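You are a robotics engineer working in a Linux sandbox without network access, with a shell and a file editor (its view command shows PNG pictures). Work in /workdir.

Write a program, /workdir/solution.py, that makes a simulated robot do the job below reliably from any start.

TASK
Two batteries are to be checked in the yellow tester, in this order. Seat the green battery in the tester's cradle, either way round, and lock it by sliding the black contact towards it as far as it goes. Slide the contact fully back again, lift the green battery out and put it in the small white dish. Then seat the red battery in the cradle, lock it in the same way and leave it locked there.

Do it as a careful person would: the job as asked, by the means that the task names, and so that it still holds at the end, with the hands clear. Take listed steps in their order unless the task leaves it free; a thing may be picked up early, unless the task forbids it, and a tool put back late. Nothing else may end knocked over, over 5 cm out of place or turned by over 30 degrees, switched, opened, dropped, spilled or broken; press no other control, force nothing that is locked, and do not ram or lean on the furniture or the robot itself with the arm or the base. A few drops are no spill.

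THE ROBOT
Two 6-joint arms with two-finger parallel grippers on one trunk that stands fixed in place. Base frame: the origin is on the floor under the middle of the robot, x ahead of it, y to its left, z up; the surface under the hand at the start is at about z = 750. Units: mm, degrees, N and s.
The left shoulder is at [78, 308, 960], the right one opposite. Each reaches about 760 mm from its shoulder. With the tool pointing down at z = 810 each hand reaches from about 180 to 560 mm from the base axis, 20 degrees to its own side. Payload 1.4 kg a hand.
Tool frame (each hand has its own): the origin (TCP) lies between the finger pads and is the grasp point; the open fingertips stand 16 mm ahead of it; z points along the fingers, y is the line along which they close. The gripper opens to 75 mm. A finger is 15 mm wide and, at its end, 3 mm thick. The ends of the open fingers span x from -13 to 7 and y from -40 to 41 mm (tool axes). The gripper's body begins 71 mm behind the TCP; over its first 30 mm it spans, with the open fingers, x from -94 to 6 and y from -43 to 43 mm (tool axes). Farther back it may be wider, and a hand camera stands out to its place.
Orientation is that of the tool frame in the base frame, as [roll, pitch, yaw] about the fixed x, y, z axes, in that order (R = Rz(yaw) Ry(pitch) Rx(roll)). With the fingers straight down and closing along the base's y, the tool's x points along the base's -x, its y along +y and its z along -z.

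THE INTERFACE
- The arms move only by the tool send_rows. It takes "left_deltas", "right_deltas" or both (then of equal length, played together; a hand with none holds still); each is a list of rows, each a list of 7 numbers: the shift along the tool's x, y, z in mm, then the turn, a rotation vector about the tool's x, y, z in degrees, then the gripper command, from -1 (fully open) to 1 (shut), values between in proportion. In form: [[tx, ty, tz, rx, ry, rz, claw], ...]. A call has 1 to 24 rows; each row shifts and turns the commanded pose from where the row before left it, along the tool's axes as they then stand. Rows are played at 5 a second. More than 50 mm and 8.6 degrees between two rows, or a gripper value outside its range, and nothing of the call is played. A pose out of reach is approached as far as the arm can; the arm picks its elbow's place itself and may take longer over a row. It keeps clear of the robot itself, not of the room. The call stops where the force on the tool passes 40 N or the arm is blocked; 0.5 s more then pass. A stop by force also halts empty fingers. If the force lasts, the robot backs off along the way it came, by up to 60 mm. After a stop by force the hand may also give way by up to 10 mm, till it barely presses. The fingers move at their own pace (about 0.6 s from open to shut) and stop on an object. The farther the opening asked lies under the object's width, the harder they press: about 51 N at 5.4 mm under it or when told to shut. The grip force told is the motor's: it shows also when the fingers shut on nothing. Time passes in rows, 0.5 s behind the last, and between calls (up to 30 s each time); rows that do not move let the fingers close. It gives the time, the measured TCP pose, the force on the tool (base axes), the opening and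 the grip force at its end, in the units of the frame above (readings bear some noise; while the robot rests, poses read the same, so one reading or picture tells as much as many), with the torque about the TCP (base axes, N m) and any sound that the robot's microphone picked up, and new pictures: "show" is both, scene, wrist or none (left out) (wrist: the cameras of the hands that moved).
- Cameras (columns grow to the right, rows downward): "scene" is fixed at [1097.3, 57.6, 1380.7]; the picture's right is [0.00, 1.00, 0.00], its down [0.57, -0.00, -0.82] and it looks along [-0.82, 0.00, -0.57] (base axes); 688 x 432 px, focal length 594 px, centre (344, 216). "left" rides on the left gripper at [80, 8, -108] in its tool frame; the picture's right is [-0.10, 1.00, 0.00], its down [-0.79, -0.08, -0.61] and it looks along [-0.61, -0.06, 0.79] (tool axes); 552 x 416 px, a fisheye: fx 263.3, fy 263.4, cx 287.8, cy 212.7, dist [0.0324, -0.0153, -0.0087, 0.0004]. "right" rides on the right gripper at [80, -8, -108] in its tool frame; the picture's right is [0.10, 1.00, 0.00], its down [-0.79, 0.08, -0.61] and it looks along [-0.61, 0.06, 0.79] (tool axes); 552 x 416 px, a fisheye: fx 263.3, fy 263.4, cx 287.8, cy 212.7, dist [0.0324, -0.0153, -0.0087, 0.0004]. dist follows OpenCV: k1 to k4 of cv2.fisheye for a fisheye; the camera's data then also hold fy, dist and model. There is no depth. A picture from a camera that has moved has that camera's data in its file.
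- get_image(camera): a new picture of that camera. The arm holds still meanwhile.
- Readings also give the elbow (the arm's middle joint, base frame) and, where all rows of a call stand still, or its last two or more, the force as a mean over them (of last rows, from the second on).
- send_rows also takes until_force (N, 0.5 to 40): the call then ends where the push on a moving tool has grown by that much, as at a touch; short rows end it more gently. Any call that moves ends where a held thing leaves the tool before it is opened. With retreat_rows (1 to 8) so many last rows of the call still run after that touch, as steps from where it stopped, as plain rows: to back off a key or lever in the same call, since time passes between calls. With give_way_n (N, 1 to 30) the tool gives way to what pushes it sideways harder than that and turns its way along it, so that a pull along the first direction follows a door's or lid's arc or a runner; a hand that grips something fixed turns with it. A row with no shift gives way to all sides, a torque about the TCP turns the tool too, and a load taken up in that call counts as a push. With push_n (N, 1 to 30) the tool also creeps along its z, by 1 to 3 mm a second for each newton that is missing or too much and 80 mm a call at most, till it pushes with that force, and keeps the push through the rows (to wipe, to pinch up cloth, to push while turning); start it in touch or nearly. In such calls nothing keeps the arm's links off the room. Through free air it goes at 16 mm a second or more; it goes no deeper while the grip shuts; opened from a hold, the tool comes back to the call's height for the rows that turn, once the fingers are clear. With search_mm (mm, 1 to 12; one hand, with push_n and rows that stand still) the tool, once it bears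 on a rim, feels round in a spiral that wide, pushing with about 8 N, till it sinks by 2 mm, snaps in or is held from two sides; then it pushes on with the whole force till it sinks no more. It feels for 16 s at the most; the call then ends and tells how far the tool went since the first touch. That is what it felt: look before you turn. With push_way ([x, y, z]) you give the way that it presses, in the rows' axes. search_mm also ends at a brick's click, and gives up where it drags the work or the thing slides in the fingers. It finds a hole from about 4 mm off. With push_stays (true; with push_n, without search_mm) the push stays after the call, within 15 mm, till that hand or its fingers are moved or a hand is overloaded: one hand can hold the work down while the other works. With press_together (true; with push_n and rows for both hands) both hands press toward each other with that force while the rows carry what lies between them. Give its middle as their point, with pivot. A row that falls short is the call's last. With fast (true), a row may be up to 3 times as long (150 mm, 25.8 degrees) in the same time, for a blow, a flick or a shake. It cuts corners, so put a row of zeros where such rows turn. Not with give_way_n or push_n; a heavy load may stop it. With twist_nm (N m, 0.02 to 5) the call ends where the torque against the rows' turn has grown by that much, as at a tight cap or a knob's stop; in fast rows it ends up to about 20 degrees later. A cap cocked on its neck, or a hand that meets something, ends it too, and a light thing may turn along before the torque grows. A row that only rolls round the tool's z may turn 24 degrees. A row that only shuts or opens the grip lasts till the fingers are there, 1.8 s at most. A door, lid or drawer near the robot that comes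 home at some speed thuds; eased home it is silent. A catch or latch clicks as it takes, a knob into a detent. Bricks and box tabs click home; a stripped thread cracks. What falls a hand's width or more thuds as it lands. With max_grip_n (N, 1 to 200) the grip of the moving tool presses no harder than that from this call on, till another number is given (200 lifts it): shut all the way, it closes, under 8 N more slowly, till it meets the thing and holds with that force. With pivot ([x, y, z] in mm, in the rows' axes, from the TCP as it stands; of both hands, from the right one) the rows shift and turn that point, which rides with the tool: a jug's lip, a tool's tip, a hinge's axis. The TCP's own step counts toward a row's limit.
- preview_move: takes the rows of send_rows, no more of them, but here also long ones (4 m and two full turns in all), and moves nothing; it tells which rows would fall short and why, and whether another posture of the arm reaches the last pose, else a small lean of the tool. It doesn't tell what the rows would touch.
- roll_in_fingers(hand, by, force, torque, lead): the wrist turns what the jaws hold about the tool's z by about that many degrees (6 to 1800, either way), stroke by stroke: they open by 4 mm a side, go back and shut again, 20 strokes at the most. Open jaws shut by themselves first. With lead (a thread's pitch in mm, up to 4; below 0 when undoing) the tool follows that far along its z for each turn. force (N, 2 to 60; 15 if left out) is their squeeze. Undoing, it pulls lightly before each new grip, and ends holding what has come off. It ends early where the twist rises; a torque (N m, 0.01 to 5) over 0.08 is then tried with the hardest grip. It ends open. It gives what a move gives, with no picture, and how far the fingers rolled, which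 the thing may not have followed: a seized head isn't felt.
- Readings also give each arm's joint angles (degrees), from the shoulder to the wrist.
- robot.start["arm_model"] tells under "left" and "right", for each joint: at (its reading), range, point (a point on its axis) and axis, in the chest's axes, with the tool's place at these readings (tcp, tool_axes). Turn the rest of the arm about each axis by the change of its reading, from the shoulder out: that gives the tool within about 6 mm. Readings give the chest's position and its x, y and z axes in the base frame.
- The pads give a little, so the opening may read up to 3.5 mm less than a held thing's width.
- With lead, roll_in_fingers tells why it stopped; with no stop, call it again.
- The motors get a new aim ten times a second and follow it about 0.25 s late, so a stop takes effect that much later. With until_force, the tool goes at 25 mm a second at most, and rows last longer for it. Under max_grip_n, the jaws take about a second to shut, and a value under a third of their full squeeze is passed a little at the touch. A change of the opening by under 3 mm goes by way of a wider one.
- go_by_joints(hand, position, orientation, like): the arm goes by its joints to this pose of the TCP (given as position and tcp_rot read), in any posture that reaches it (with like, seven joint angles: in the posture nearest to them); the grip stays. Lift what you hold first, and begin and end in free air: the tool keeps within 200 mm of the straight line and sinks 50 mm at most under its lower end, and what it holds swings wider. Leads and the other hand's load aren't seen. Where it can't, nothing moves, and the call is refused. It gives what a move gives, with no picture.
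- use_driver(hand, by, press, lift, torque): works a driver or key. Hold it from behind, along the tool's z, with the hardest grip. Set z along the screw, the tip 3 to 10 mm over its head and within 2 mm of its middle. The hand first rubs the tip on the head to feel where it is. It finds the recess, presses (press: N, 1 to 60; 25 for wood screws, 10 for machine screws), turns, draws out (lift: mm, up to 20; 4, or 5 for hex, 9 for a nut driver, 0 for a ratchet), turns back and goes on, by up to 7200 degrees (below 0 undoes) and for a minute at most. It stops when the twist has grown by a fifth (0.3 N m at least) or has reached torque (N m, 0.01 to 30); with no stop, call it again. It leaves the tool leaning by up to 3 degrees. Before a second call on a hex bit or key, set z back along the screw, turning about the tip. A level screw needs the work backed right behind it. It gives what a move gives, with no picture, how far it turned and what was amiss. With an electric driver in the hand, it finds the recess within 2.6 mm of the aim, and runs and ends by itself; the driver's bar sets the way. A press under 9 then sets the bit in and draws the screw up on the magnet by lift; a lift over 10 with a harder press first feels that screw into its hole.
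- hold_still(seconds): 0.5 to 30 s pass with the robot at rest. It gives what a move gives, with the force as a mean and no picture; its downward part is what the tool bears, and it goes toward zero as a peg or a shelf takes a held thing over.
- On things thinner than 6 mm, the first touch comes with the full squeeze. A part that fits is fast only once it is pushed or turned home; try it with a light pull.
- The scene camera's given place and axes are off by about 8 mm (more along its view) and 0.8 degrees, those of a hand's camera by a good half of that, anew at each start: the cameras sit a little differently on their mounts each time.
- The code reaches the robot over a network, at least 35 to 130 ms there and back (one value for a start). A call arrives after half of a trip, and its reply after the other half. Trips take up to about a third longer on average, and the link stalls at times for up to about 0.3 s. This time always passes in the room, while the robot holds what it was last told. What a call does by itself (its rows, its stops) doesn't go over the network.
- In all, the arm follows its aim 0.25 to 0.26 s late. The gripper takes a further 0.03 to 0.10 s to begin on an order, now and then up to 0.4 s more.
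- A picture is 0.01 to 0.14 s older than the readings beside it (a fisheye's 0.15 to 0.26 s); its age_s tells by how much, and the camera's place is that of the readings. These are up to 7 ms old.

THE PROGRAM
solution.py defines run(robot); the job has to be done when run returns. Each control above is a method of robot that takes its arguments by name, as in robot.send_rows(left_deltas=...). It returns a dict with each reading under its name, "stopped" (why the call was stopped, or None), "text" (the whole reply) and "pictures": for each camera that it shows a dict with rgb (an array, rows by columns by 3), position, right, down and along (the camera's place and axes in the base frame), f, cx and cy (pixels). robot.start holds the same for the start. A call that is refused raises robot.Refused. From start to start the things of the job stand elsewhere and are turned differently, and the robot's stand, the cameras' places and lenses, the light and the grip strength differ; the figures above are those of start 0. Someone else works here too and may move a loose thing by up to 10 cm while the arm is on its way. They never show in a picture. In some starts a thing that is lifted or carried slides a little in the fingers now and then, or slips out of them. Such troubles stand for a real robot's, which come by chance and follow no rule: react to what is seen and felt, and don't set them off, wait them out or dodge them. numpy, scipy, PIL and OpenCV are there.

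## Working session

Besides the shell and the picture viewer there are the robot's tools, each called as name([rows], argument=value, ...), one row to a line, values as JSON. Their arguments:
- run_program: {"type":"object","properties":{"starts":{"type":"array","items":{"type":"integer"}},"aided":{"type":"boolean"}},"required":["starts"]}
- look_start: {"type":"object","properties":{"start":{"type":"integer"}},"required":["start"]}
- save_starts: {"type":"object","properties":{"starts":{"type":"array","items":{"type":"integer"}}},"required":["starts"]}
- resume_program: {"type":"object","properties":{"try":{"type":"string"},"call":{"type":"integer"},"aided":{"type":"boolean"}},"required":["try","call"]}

Start 0 reads:
time_s: 0.0
left_position: [291.4, 421.5, 1017.6]
left_tcp_rot: [179.3, 0.1, -179.9]
left_force: [0.1, -0.4, -0.2]
left_moment: [0.03, -0.01, 0.0]
left_gripper_width: 75.0
left_gripper_force: 0.1
left_joint angles: [-23.5, 6.5, 0.0, 89.1, 84.0, 90.6, -23.4]
left_elbow: [106.1, 319.9, 1221.9]
right_position: [291.1, -161.4, 994.9]
right_tcp_rot: [179.6, -0.1, -179.8]
right_force: [-0.1, 0.7, 0.0]
right_moment: [-0.01, 0.01, 0.0]
right_gripper_width: 75.0
right_gripper_force: 0.1
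right_joint angles: [26.6, 7.8, 0.0, 92.8, 79.3, 89.6, 26.4]
right_elbow: [109.9, -275.0, 1222.1]
chest position: [-0.1, -0.2, 960.1]
chest axes: [[1.0, -0.0002, 0.0], [0.0002, 1.0, 0.0], [0.0, 0.0, 1.0]]
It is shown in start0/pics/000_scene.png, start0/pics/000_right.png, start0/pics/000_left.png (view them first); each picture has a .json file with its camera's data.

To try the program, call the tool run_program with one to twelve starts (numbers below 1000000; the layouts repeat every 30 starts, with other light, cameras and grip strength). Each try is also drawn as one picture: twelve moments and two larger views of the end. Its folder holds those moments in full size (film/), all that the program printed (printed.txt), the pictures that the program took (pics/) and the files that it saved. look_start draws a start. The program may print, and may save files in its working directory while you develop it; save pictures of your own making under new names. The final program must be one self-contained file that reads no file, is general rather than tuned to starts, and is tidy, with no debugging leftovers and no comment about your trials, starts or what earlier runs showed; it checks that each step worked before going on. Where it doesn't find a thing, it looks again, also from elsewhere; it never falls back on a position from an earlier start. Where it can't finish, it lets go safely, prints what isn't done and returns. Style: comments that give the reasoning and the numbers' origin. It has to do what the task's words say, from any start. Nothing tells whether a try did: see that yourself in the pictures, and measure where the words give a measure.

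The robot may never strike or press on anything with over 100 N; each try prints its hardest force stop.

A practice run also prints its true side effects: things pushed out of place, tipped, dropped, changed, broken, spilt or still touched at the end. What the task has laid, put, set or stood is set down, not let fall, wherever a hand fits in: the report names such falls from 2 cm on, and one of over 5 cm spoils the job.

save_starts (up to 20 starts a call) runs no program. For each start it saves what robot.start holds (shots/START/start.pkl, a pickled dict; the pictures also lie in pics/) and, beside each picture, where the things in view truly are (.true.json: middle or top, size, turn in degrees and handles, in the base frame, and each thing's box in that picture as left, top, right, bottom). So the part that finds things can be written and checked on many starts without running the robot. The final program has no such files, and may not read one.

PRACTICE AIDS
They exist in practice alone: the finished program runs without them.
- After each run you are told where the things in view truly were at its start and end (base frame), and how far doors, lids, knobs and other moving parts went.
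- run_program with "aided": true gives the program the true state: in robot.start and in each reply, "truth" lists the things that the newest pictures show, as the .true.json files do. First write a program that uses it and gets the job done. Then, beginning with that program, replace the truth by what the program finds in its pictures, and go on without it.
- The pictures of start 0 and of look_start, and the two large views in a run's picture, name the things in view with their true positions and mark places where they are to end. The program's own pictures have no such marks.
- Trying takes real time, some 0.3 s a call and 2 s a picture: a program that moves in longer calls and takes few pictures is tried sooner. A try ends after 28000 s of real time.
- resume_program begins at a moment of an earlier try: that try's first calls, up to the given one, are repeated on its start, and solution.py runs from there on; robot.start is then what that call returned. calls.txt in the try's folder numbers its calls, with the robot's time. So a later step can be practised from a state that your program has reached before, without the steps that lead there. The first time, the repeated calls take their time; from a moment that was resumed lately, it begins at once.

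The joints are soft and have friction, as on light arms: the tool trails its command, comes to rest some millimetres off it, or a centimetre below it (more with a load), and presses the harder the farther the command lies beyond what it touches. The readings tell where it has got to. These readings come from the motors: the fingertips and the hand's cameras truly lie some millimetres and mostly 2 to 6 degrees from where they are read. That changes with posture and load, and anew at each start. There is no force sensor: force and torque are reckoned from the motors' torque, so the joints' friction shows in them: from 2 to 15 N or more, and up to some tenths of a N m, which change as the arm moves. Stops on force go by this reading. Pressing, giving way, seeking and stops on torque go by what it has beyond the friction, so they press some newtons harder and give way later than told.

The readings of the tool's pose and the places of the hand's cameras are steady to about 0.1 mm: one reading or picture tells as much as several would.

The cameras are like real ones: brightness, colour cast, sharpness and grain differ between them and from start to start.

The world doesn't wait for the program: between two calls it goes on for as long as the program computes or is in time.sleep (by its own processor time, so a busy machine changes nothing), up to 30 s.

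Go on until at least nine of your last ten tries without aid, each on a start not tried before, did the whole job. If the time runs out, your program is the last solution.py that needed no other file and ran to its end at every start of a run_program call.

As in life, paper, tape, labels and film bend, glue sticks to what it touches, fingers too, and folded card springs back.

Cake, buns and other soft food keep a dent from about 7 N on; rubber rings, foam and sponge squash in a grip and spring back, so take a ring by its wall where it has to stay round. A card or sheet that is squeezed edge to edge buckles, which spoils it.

```bash
cd /workdir; ls -laR . | head -50; cat start0/pics/*.json; nproc; free -g; python3 -c "import cv2, scipy, numpy; print(cv2.__version__, scipy.__version__, numpy.__version__)"; pip list 2>/dev/null
```

```text
.:
total 16
drwxr-xr-x  4 agent agent 4096 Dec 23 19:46 .
drwxr-xr-x 22 root  root  4096 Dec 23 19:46 ..
drwxr-xr-x  2 agent agent 4096 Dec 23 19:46 pics
drwxr-xr-x  3 agent agent 4096 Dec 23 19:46 start0

./pics:
total 8
drwxr-xr-x 2 agent agent 4096 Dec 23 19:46 .
drwxr-xr-x 4 agent agent 4096 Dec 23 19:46 ..

./start0:
total 12
drwxr-xr-x 3 agent agent 4096 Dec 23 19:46 .
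drwxr-xr-x 4 agent agent 4096 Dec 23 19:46 ..
drwxr-xr-x 2 agent agent 4096 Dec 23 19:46 pics

./start0/pics:
total 1028
drwxr-xr-x 2 agent agent   4096 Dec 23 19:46 .
drwxr-xr-x 3 agent agent   4096 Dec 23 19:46 ..
-rw-r--r-- 1 agent agent    273 Jan  1  1970 000_left.json
-rw-r--r-- 1 agent agent 304735 Jan  1  1970 000_left.png
-rw-r--r-- 1 agent agent    274 Jan  1  1970 000_right.json
-rw-r--r-- 1 agent agent 305773 Jan  1  1970 000_right.png
-rw-r--r-- 1 agent agent    191 Jan  1  1970 000_scene.json
-rw-r--r-- 1 agent agent 415358 Jan  1  1970 000_scene.png
{"position": [212.9, 427.1, 1125.8], "right": [0.0955, 0.9953, 0.0119], "down": [0.7871, -0.0828, 0.6112], "along": [0.6094, -0.0491, -0.7913], "f": 263.3, "cx": 287.8, "cy": 212.7, "fy": 263.4, "dist": [0.0324, -0.0153, -0.0087, 0.0004], "model": "fisheye", "age_s": 0.19}{"position": [211.4, -171.1, 1101.8], "right": [-0.1003, 0.9949, 0.0072], "down": [0.7885, 0.0751, 0.6104], "along": [0.6067, 0.0669, -0.7921], "f": 263.3, "cx": 287.8, "cy": 212.7, "fy": 263.4, "dist": [0.0324, -0.0153, -0.0087, 0.0004], "model": "fisheye", "age_s": 0.182}{"position": [1097.3, 57.6, 1380.7], "right": [0.003, 1.0, 0.0], "down": [0.5659, -0.0017, -0.8245], "along": [-0.8245, 0.0025, -0.5659], "f": 593.5, "cx": 344.0, "cy": 216.0, "age_s": 0.084}2
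               total        used        free      shared  buff/cache   available
Mem:               3           0           3           0           0           3
Swap:              0           0           0
4.12.0 1.16.1 2.3.5
```

View /workdir/start0/pics/000_scene.png

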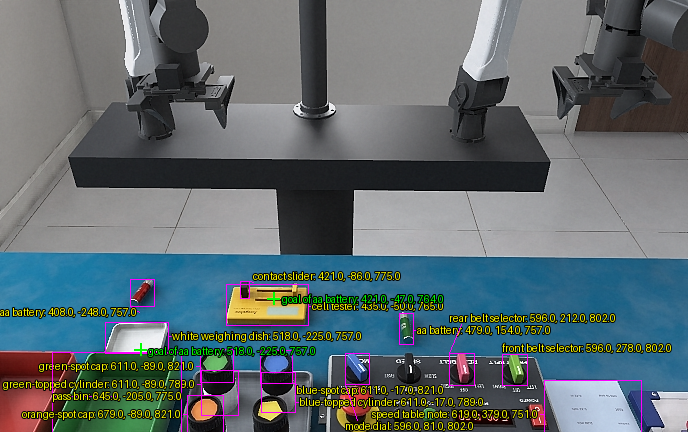

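View /workdir/start0/pics/000_right.png

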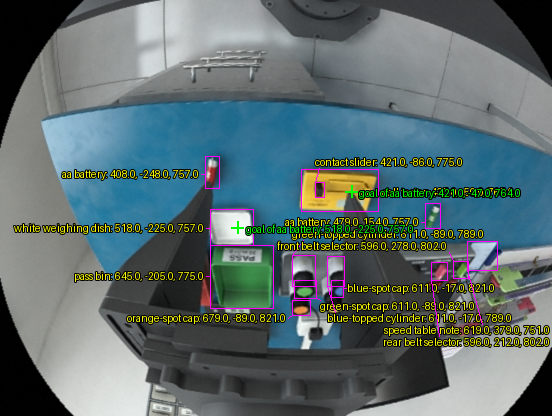

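View /workdir/start0/pics/000_left.png

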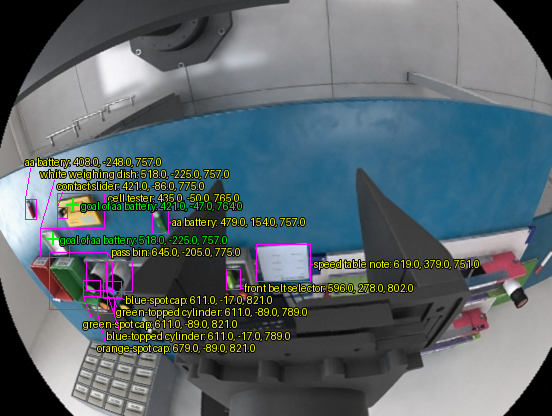

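save_starts(starts=[0,1,2,3,4,5,6,7,8,9,10,11,12,13,14,15,16,17,18,19])

```text
shots/0: start.pkl, pics/000_scene.true.json, pics/000_right.true.json, pics/000_left.true.json
shots/1: start.pkl, pics/000_scene.true.json, pics/000_right.true.json, pics/000_left.true.json
shots/2: start.pkl, pics/000_scene.true.json, pics/000_right.true.json, pics/000_left.true.json
shots/3: start.pkl, pics/000_scene.true.json, pics/000_right.true.json, pics/000_left.true.json
shots/4: start.pkl, pics/000_scene.true.json, pics/000_right.true.json, pics/000_left.true.json
shots/5: start.pkl, pics/000_scene.true.json, pics/000_right.true.json, pics/000_left.true.json
shots/6: start.pkl, pics/000_scene.true.json, pics/000_right.true.json, pics/000_left.true.json
shots/7: start.pkl, pics/000_scene.true.json, pics/000_right.true.json, pics/000_left.true.json
shots/8: start.pkl, pics/000_scene.true.json, pics/000_right.true.json, pics/000_left.true.json
shots/9: start.pkl, pics/000_scene.true.json, pics/000_right.true.json, pics/000_left.true.json
shots/10: start.pkl, pics/000_scene.true.json, pics/000_right.true.json, pics/000_left.true.json
shots/11: start.pkl, pics/000_scene.true.json, pics/000_right.true.json, pics/000_left.true.json
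shots/12: start.pkl, pics/000_scene.true.json, pics/000_right.true.json, pics/000_left.true.json
shots/13: start.pkl, pics/000_scene.true.json, pics/000_right.true.json, pics/000_left.true.json
shots/14: start.pkl, pics/000_scene.true.json, pics/000_right.true.json, pics/000_left.true.json
shots/15: start.pkl, pics/000_scene.true.json, pics/000_right.true.json, pics/000_left.true.json
shots/16: start.pkl, pics/000_scene.true.json, pics/000_right.true.json, pics/000_left.true.json
shots/17: start.pkl, pics/000_scene.true.json, pics/000_right.true.json, pics/000_left.true.json
shots/18: start.pkl, pics/000_scene.true.json, pics/000_right.true.json, pics/000_left.true.json
shots/19: start.pkl, pics/000_scene.true.json, pics/000_right.true.json, pics/000_left.true.json
```

```bash
cd /workdir; ls shots/0/pics; cat shots/0/pics/000_scene.true.json; echo; python3 -c "
import pickle
s=pickle.load(open('shots/0/start.pkl','rb'))
for k,v in s.items():
    if k=='pictures':
        for c,p in v.items():
            print(c,{a:(b if a!='rgb' else b.shape) for a,b in p.items()})
    else: print(k,':',v)
"
```

```text
000_left.json
000_left.png
000_left.true.json
000_right.json
000_right.png
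000_right.true.json
000_scene.json
000_scene.png
000_scene.true.json
{"time_s": 0.0, "things": [{"name": "aa battery", "centre": [479.0, 154.0, 757.0], "size": [50.0, 14.0, 15.0], "yaw": 3.0, "tilt": 0, "foot_top_z": [750.0, 764.0], "box": [399, 313, 413, 344]}, {"name": "tester cradle", "top": [421.0, -47.0, 764.0], "size": [64.0, 17.0], "yaw": -90.0}, {"name": "contact slider", "centre": [421.0, -86.0, 775.0], "handles": [[421.0, -86.0, 778.0]], "moves": "slides", "axis": [0.0, 1.0, 0.0], "now": 0.0, "shut_open": [0.0, 16.0], "box": [240, 281, 249, 298]}, {"name": "white weighing dish", "centre": [518.0, -225.0, 757.0], "size": [75.0, 75.0, 14.0], "yaw": -176.0, "tilt": 0, "foot_top_z": [750.0, 764.0], "box": [105, 322, 168, 353]}, {"name": "aa battery", "centre": [408.0, -248.0, 757.0], "size": [50.0, 14.0, 15.0], "yaw": -12.0, "tilt": 0, "foot_top_z": [750.0, 764.0], "box": [130, 279, 154, 306]}, {"name": "cell tester", "centre": [435.0, -50.0, 765.0], "size": [115.0, 70.0, 31.0], "yaw": -90.0, "tilt": 0, "foot_top_z": [750.0, 781.0], "box": [226, 284, 308, 325]}, {"name": "green-spot cap", "centre": [611.0, -89.0, 821.0], "size": [37.0, 37.0, 12.0], "yaw": -40.0, "tilt": 0, "foot_top_z": [815.0, 827.0], "box": [200, 349, 233, 382]}, {"name": "blue-spot cap", "centre": [611.0, -17.0, 821.0], "size": [37.0, 37.0, 12.0], "yaw": -90.0, "tilt": 0, "foot_top_z": [815.0, 827.0], "box": [260, 350, 292, 383]}, {"name": "green-topped cylinder", "centre": [611.0, -89.0, 789.0], "size": [40.0, 40.0, 70.0], "yaw": -40.0, "tilt": 0, "foot_top_z": [754.0, 824.0], "box": [201, 370, 238, 415]}, {"name": "front belt selector", "centre": [596.0, 278.0, 802.0], "handles": [[596.0, 278.0, 807.0]], "moves": "turns", "axis": [0.0, 0.0, -1.0], "pivot": [596.0, 278.0, 792.0], "now": 0.0, "shut_open":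 [-45.0, 45.0], "box": [502, 354, 527, 385]}, {"name": "blue-topped cylinder", "centre": [611.0, -17.0, 789.0], "size": [40.0, 40.0, 70.0], "yaw": -90.0, "tilt": 0, "foot_top_z": [754.0, 824.0], "box": [261, 372, 295, 412]}, {"name": "speed table note", "centre": [619.0, 379.0, 751.0], "corners": [[672.0, 329.0, 750.0], [672.0, 429.0, 750.0], [567.0, 429.0, 750.0], [567.0, 329.0, 750.0]], "top_z": 751.0, "own_corners": [[567.0, 429.0, 750.0], [567.0, 329.0, 750.0], [672.0, 329.0, 750.0], [672.0, 429.0, 750.0]], "lies_open": 1.0, "box": [544, 380, 641, 432]}, {"name": "pass bin", "centre": [645.0, -205.0, 775.0], "size": [112.0, 150.0, 50.0], "yaw": -90.0, "tilt": 0, "foot_top_z": [750.0, 800.0], "box": [52, 352, 181, 432]}, {"name": "rear belt selector", "centre": [596.0, 212.0, 802.0], "handles": [[596.0, 212.0, 807.0]], "moves": "turns", "axis": [0.0, 0.0, -1.0], "pivot": [596.0, 212.0, 792.0], "now": 0.0, "shut_open": [-45.0, 45.0], "box": [449, 353, 474, 385]}, {"name": "orange-spot cap", "centre": [679.0, -89.0, 821.0], "size": [37.0, 37.0, 12.0], "yaw": 60.0, "tilt": 0, "foot_top_z": [815.0, 827.0], "box": [187, 395, 223, 432]}, {"name": "mode dial", "centre": [596.0, 81.0, 802.0], "handles": [[596.0, 81.0, 807.0]], "moves": "turns", "axis": [0.0, 0.0, -1.0], "pivot": [596.0, 81.0, 792.0], "now": 0.0, "shut_open": [0.0, 60.0], "box": [345, 353, 369, 384]}]}
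stopped : None
text : time_s: 0.0
left_position: [291.4, 421.5, 1017.6]
left_tcp_rot: [179.3, 0.1, -179.9]
left_force: [0.1, -0.4, -0.2]
left_moment: [0.03, -0.01, 0.0]
left_gripper_width: 75.0
left_gripper_force: 0.1
left_joint angles: [-23.5, 6.5, 0.0, 89.1, 84.0, 90.6, -23.4]
left_elbow: [106.1, 319.9, 1221.9]
right_position: [291.1, -161.4, 994.9]
right_tcp_rot: [179.6, -0.1, -179.8]
right_force: [-0.1, 0.7, 0.0]
right_moment: [-0.01, 0.01, 0.0]
right_gripper_width: 75.0
right_gripper_force: 0.1
right_joint angles: [26.6, 7.8, 0.0, 92.8, 79.3, 89.6, 26.4]
right_elbow: [109.9, -275.0, 1222.1]
chest position: [-0.1, -0.2, 960.1]
chest axes: [[1.0, -0.0002, 0.0], [0.0002, 1.0, 0.0], [0.0, 0.0, 1.0]]
time_s : 0.0
left_position : [291.4, 421.5, 1017.6]
left_tcp_rot : [179.3, 0.1, -179.9]
left_force : [0.1, -0.4, -0.2]
left_moment : [0.03, -0.01, 0.0]
left_gripper_width : 75.0
left_gripper_force : 0.1
left_joint angles : [-23.5, 6.5, 0.0, 89.1, 84.0, 90.6, -23.4]
left_elbow : [106.1, 319.9, 1221.9]
right_position : [291.1, -161.4, 994.9]
right_tcp_rot : [179.6, -0.1, -179.8]
right_force : [-0.1, 0.7, 0.0]
right_moment : [-0.01, 0.01, 0.0]
right_gripper_width : 75.0
right_gripper_force : 0.1
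right_joint angles : [26.6, 7.8, 0.0, 92.8, 79.3, 89.6, 26.4]
right_elbow : [109.9, -275.0, 1222.1]
chest position : [-0.1, -0.2, 960.1]
chest axes : [[1.0, -0.0002, 0.0], [0.0002, 1.0, 0.0], [0.0, 0.0, 1.0]]
scene {'position': array([1097.3,   57.6, 1380.7]), 'right': array([0.003, 1.   , 0.   ]), 'down': array([ 0.5659, -0.0017, -0.8245]), 'along': array([-0.8245,  0.0025, -0.5659]), 'f': 593.5, 'cx': 344.0, 'cy': 216.0, 'age_s': 0.084, 'rgb': (432, 688, 3)}
right {'position': array([ 211.4, -171.1, 1101.8]), 'right': array([-0.1003,  0.9949,  0.0072]), 'down': array([0.7885, 0.0751, 0.6104]), 'along': array([ 0.6067,  0.0669, -0.7921]), 'f': 263.3, 'cx': 287.8, 'cy': 212.7, 'fy': 263.4, 'dist': array([ 0.0324, -0.0153, -0.0087,  0.0004]), 'model': 'fisheye', 'age_s': 0.182, 'rgb': (416, 552, 3)}
left {'position': array([ 212.9,  427.1, 1125.8]), 'right': array([0.0955, 0.9953, 0.0119]), 'down': array([ 0.7871, -0.0828,  0.6112]), 'along': array([ 0.6094, -0.0491, -0.7913]), 'f': 263.3, 'cx': 287.8, 'cy': 212.7, 'fy': 263.4, 'dist': array([ 0.0324, -0.0153, -0.0087,  0.0004]), 'model': 'fisheye', 'age_s': 0.19, 'rgb': (416, 552, 3)}
arm_model : {'left': {'at': [-23.51, 6.51, 0.0, 89.12, 84.05, 90.6, -23.4], 'range': [[-148.0, 173.0], [-88.0, 118.0], [0.0, 0.0], [2.0, 175.0], [-88.0, 88.0], [2.0, 178.0], [-118.0, 118.0]], 'point': [[60.0, 300.0, -40.9], [78.4, 308.0, 0.0], [78.4, 308.0, 0.0], [105.8, 319.9, 262.3], [334.8, 419.5, 298.0], [371.4, 435.4, 224.2], [335.2, 420.1, 188.7]], 'axis': [[0.0, 0.0, -1.0], [-0.3989, 0.917, 0.0], [0.0, 0.0, 0.0], [-0.3989, 0.917, 0.0], [-0.3989, 0.917, 0.0], [0.917, 0.3989, 0.0056], [-0.001, -0.0118, 0.9999]], 'slides': [False, False, False, False, False, False, False], 'tcp': [291.3, 421.6, 57.6], 'tool_axes': [[-1.0, -0.0019, -0.001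], [-0.0019, 0.9999, 0.0118], [0.001, 0.0118, -0.9999]]}, 'right': {'at': [26.59, 7.84, 0.0, 92.82, 79.29, 89.6, 26.42], 'range': [[-148.0, 173.0], [-88.0, 118.0], [0.0, 0.0], [2.0, 175.0], [-88.0, 88.0], [2.0, 178.0], [-118.0, 118.0]], 'point': [[60.0, -300.0, -40.9], [77.9, -291.0, 0.0], [77.9, -291.0, 0.0], [110.1, -274.9, 261.5], [335.3, -162.2, 275.2], [370.7, -144.5, 201.2], [335.3, -161.9, 165.9]], 'axis': [[0.0, 0.0, 1.0], [-0.4476, 0.8943, 0.0], [0.0, 0.0, 0.0], [-0.4476, 0.8943, 0.0], [-0.4476, 0.8943, 0.0], [-0.8943, -0.4476, -0.0009], [-0.0023, 0.0066, -1.0]], 'slides': [False, False, False, False, False, False, False], 'tcp': [291.0, -161.2, 35.0], 'tool_axes': [[-1.0, -0.0029, 0.0023], [-0.0029, 1.0, 0.0066], [-0.0023, 0.0066, -1.0]]}}
```

```bash
cd /workdir; cat > tab.py <<'E'
import json,pickle,glob,sys
for i in sorted(int(p.split('/')[1]) for p in glob.glob('shots/*')):
    t=json.load(open(f'shots/{i}/pics/000_scene.true.json'))['things']
    s=pickle.load(open(f'shots/{i}/start.pkl','rb'))
    o=[]
    for x in t:
        n=x['name']
        if n in('aa battery','white weighing dish','cell tester'): o.append(f"{n[:4]} {x['centre']} {x['yaw']}")
        if n=='tester cradle': o.append(f"crad {x['top']} {x['yaw']}")
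        if n=='contact slider': o.append(f"sl {x['centre'][:2]} {x['axis'][:2]} {x['now']} {x['shut_open']}")
    print(i,' | '.join(o).replace('.0',''))
    print('    L',s['left_position'],s['left_tcp_rot'],'R',s['right_position'],s['right_tcp_rot'],s['chest position'], s['pictures']['scene']['position'], s['pictures']['scene']['f'])
E
python3 tab.py
python3 -c "
from PIL import Image
im=Image.new('RGB',(688*3,432*3))
for i in range(9):
    im.paste(Image.open(f'shots/{i}/pics/000_scene.png'),(688*(i%3),432*(i//3)))
im.save('pics/m1.png')
"
```

```text
0 aa b [479, 154, 757] 3 | crad [421, -47, 764] -90 | sl [421, -86] [0, 1] 0 [0, 16] | whit [518, -225, 757] -176 | aa b [408, -248, 757] -12 | cell [435, -50, 765] -90
    L [291.4, 421.5, 1017.6] [179.3, 0.1, -179.9] R [291.1, -161.4, 994.9] [179.6, -0.1, -179.8] [-0.1, -0.2, 960.1] [1097.3   57.6 1380.7] 593.5
1 aa b [411, 70, 757] -134 | crad [371, -47, 764] -90 | sl [371, -86] [0, 1] 0 [0, 16] | whit [438, -221, 757] 68 | aa b [311, -90, 757] 108 | cell [385, -50, 765] -90
    L [320.7, 92.9, 957.2] [-179.1, 0.5, 179.8] R [322.1, -226.9, 980.7] [179.6, -0.1, 179.9] [-0.2, -0.1, 960.1] [ 824.7  134.5 1421.7] 593.5
2 aa b [370, 178, 757] -170 | crad [371, 3, 764] -90 | sl [371, -36] [0, 1] 0 [0, 16] | whit [468, -212, 757] 87 | aa b [352, -188, 757] 82 | cell [385, 0, 765] -90
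    L [279.9, 438.3, 1005.2] [179.3, -0.1, -179.8] R [330.6, -214.7, 996.3] [179.7, 0.1, -180.0] [-0.0, 0.2, 960.1] [ 745.2  550.8 1521.5] 593.5
3 aa b [512, 101, 757] 38 | crad [421, 3, 764] -90 | sl [421, -36] [0, 1] 0 [0, 16] | whit [510, -121, 757] 9 | aa b [371, -267, 757] -111 | cell [435, 0, 765] -90
    L [281.9, 439.0, 953.9] [179.5, -0.2, -179.8] R [286.1, -171.2, 1004.6] [179.7, -0.1, 180.0] [0.1, 0.1, 959.8] [ 862.   209.  1569.9] 580.2
4 aa b [524, -7, 757] -124 | crad [421, -47, 764] -90 | sl [421, -86] [0, 1] 0 [0, 16] | whit [508, -338, 757] 91 | aa b [326, -144, 757] 174 | cell [435, -50, 765] -90
    L [323.0, 78.6, 956.6] [-179.4, -0.1, 179.8] R [323.3, -224.5, 1009.7] [179.6, 0.0, 180.0] [0.1, -0.0, 960.1] [-357.7 -911.  1467.1] 593.5
5 aa b [480, 168, 757] 109 | crad [421, 3, 764] -90 | sl [421, -36] [0, 1] 0 [0, 16] | whit [445, -260, 757] 81 | aa b [359, -123, 757] 148 | cell [435, 0, 765] -90
    L [276.8, 442.1, 953.8] [179.5, -0.7, -179.9] R [338.1, -200.7, 955.1] [-179.9, -0.6, -180.0] [0.0, 0.1, 960.1] [ 623.9  752.2 1378.7] 593.5
6 aa b [497, 221, 757] -29 | crad [421, 3, 764] -90 | sl [421, -36] [0, 1] 0 [0, 16] | whit [420, -251, 757] -11 | aa b [373, -140, 757] 156 | cell [435, 0, 765] -90
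    L [276.1, 444.1, 995.5] [179.4, 0.1, -180.0] R [338.1, -202.1, 955.3] [179.7, -0.1, -180.0] [0.1, -0.1, 959.9] [ 984.7  153.8 1476.6] 593.5
7 aa b [470, 60, 757] -118 | crad [371, 3, 764] -90 | sl [371, -36] [0, 1] 0 [0, 16] | whit [417, -160, 757] 2 | aa b [348, -200, 757] 110 | cell [385, 0, 765] -90
    L [283.2, 432.0, 980.9] [179.4, 0.0, -179.9] R [318.5, -233.9, 956.2] [179.4, 0.6, 179.9] [0.0, 0.0, 960.0] [ 893.   473.5 1329.4] 593.5
8 aa b [465, 216, 757] -176 | crad [421, 3, 764] -90 | sl [421, -36] [0, 1] 0 [0, 16] | whit [448, -115, 757] -98 | aa b [322, -154, 757] -35 | cell [435, 0, 765] -90
    L [359.6, 165.4, 956.0] [179.8, 0.5, 179.8] R [350.1, -180.0, 955.2] [179.5, 0.0, -179.9] [-0.1, -0.1, 960.0] [ 785.3  -70.  1489. ] 559.7
9 aa b [319, 44, 757] -148 | crad [371, -47, 764] -90 | sl [371, -86] [0, 1] 0 [0, 16] | whit [402, -246, 757] -96 | aa b [292, -165, 757] -25 | cell [385, -50, 765] -90
    L [270.3, 31.1, 993.4] [-179.5, 0.0, 179.7] R [295.8, -260.6, 1004.4] [179.6, 0.0, 179.9] [-0.1, 0.2, 959.9] [ 705.7  360.4 1336.3] 593.5
10 aa b [450, 114, 757] 31 | crad [421, 3, 764] -90 | sl [421, -36] [0, 1] 0 [0, 16] | whit [468, -201, 757] -25 | aa b [341, -257, 757] -154 | cell [435, 0, 765] -90
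    L [286.0, 434.6, 953.0] [179.4, -0.1, -179.8] R [293.9, -156.3, 987.5] [179.7, -0.1, -179.9] [-0.0, 0.1, 959.9] [ 823.3  152.6 1618. ] 593.5
11 aa b [463, 121, 757] 113 | crad [471, -47, 764] -90 | sl [471, -86] [0, 1] 0 [0, 16] | whit [531, -268, 757] -128 | aa b [430, -263, 757] -34 | cell [485, -50, 765] -90
    L [290.8, 417.1, 972.7] [179.4, -0.3, -179.8] R [334.4, -210.1, 955.6] [179.5, 0.3, 180.0] [0.1, -0.1, 960.1] [ 965.3  138.7 1592.4] 593.5
12 aa b [555, 117, 757] -80 | crad [471, 53, 764] -90 | sl [471, 14] [0, 1] 0 [0, 16] | whit [542, -233, 757] 150 | aa b [453, -150, 757] -72 | cell [485, 50, 765] -90
    L [271.1, 454.8, 953.9] [179.6, 0.0, -179.9] R [254.4, -95.1, 1001.3] [179.4, -0.1, -179.9] [0.1, 0.1, 960.0] [1027.9 -267.7 1442.7] 533.9
13 aa b [504, 254, 757] 46 | crad [421, 53, 764] -90 | sl [421, 14] [0, 1] 0 [0, 16] | whit [482, -165, 757] -149 | aa b [393, -48, 757] 149 | cell [435, 50, 765] -90
    L [254.1, 473.9, 1021.1] [179.4, -0.3, -179.8] R [261.2, -76.5, 1019.7] [179.2, 0.1, -179.9] [0.2, 0.1, 959.8] [1.0020e+03 5.0000e-01 1.4687e+03] 593.5
14 aa b [434, 164, 757] 167 | crad [421, 53, 764] -90 | sl [421, 14] [0, 1] 0 [0, 16] | whit [474, -103, 757] 179 | aa b [398, -156, 757] 164 | cell [435, 50, 765] -90
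    L [318.4, 106.3, 981.8] [179.8, 0.5, -179.9] R [356.3, -168.5, 955.7] [179.6, -0.1, -179.9] [0.0, 0.1, 960.0] [ 822.5 -170.9 1426.2] 523.9
15 aa b [477, 162, 757] -19 | crad [471, 53, 764] -90 | sl [471, 14] [0, 1] 0 [0, 16] | whit [519, -203, 757] 1 | aa b [450, -52, 757] -11 | cell [485, 50, 765] -90
    L [262.8, 464.8, 978.3] [179.6, 0.0, -180.0] R [250.7, -104.6, 1016.1] [179.5, -0.2, -179.9] [0.1, 0.1, 959.9] [1126.1   85.9 1360.5] 593.5
16 aa b [448, 171, 757] 59 | crad [471, 3, 764] -90 | sl [471, -36] [0, 1] 0 [0, 16] | whit [546, -286, 757] 60 | aa b [389, -105, 757] -104 | cell [485, 0, 765] -90
    L [277.7, 443.3, 956.0] [179.9, -0.1, 180.0] R [295.9, -154.6, 1000.2] [179.6, 0.1, -180.0] [-0.0, 0.0, 960.1] [ 332.7  594.7 1665.2] 593.5
17 aa b [520, 4, 757] -41 | crad [421, -47, 764] -90 | sl [421, -86] [0, 1] 0 [0, 16] | whit [511, -339, 757] 1 | aa b [353, -134, 757] 50 | cell [435, -50, 765] -90
    L [325.9, 78.3, 955.6] [179.8, 0.3, 180.0] R [332.0, -212.1, 955.3] [179.6, 0.0, -180.0] [-0.1, 0.0, 960.1] [ 885.1  -73.2 1490.2] 578.4
18 aa b [431, 167, 757] 153 | crad [371, 53, 764] -90 | sl [371, 14] [0, 1] 0 [0, 16] | whit [442, -193, 757] -74 | aa b [281, -61, 757] -88 | cell [385, 50, 765] -90
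    L [346.6, 191.1, 956.0] [179.8, 0.4, 179.9] R [298.9, -146.0, 1013.8] [179.6, -0.1, -179.8] [0.2, -0.1, 960.0] [ 872.7  279.8 1328.8] 581.4
19 aa b [422, 107, 757] -95 | crad [371, 3, 764] -90 | sl [371, -36] [0, 1] 0 [0, 16] | whit [413, -255, 757] -168 | aa b [367, -163, 757] -19 | cell [385, 0, 765] -90
    L [317.1, 101.5, 956.2] [-179.5, 0.1, 179.8] R [350.1, -181.9, 955.4] [179.6, 0.0, 179.9] [0.0, 0.1, 960.0] [ 833.8   96.3 1430.9] 593.5
```

View /workdir/pics/m1.png

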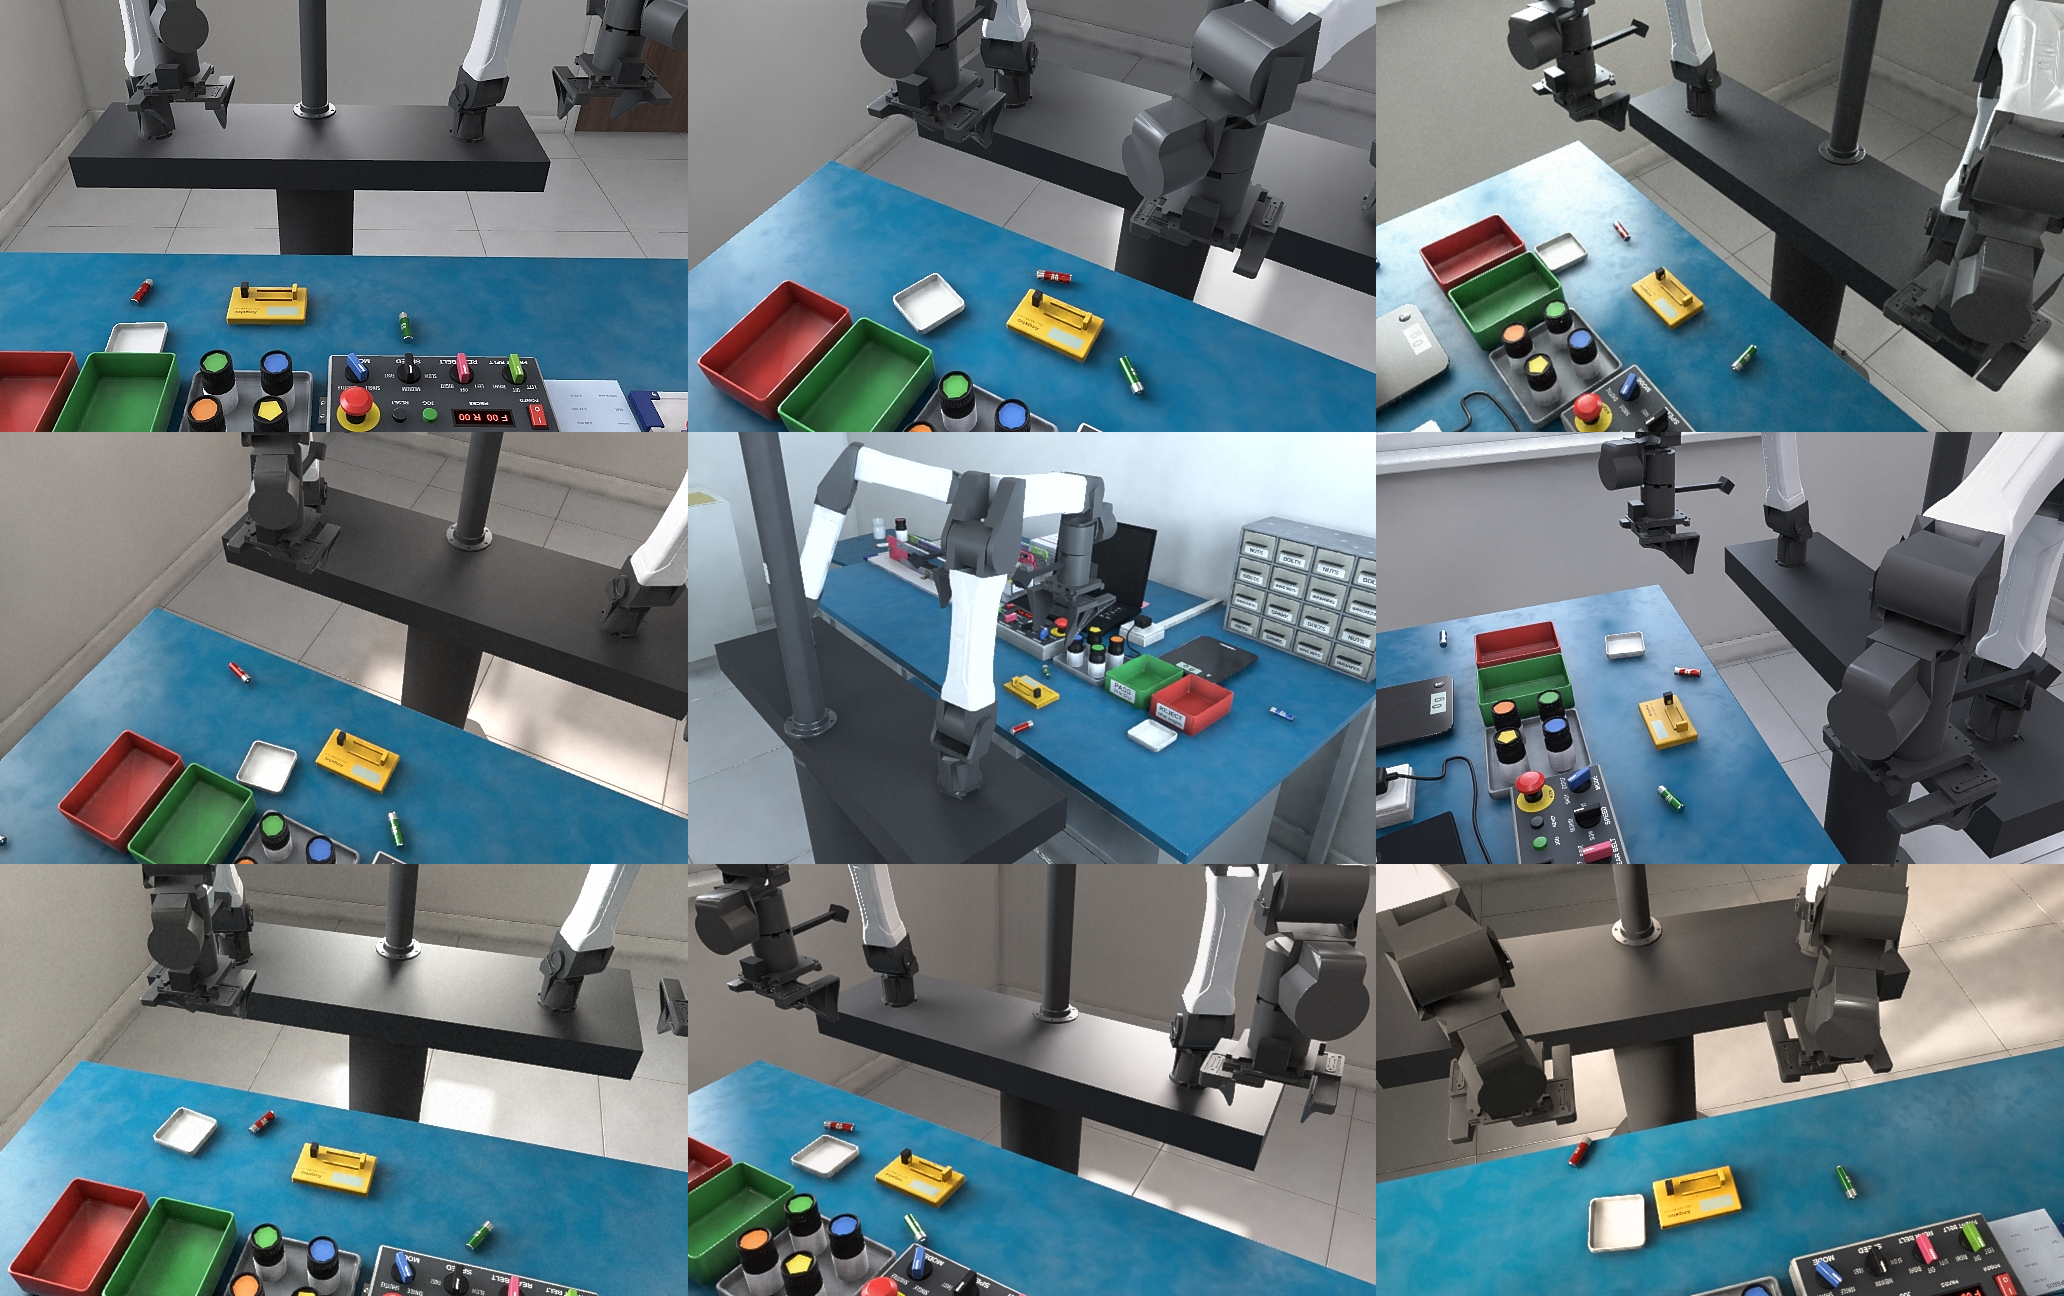

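```bash
cd /workdir; python3 -c "
from PIL import Image
import json
im=Image.new('RGB',(500*4,400*3))
k=0
for i in [0,1,2,3,5,6,7,8,9,12,16,4]:
    t=[x for x in json.load(open(f'shots/{i}/pics/000_scene.true.json'))['things'] if x['name']=='cell tester'][0]
    b=t['box'];cx=(b[0]+b[2])//2;cy=(b[1]+b[3])//2
    im.paste(Image.open(f'shots/{i}/pics/000_scene.png').crop((cx-50,cy-40,cx+50,cy+40)).resize((500,400),Image.LANCZOS),(500*(k%4),400*(k//4)))
    k+=1
im.save('pics/m2.png')
im=Image.new('RGB',(552*4,416*3))
k=0
for i in range(6):
  for c in ['left','right']:
    im.paste(Image.open(f'shots/{i}/pics/000_{c}.png'),(552*(k%4),416*(k//4)));k+=1
im.save('pics/m3.png')
"
```

```text
(no output)
```

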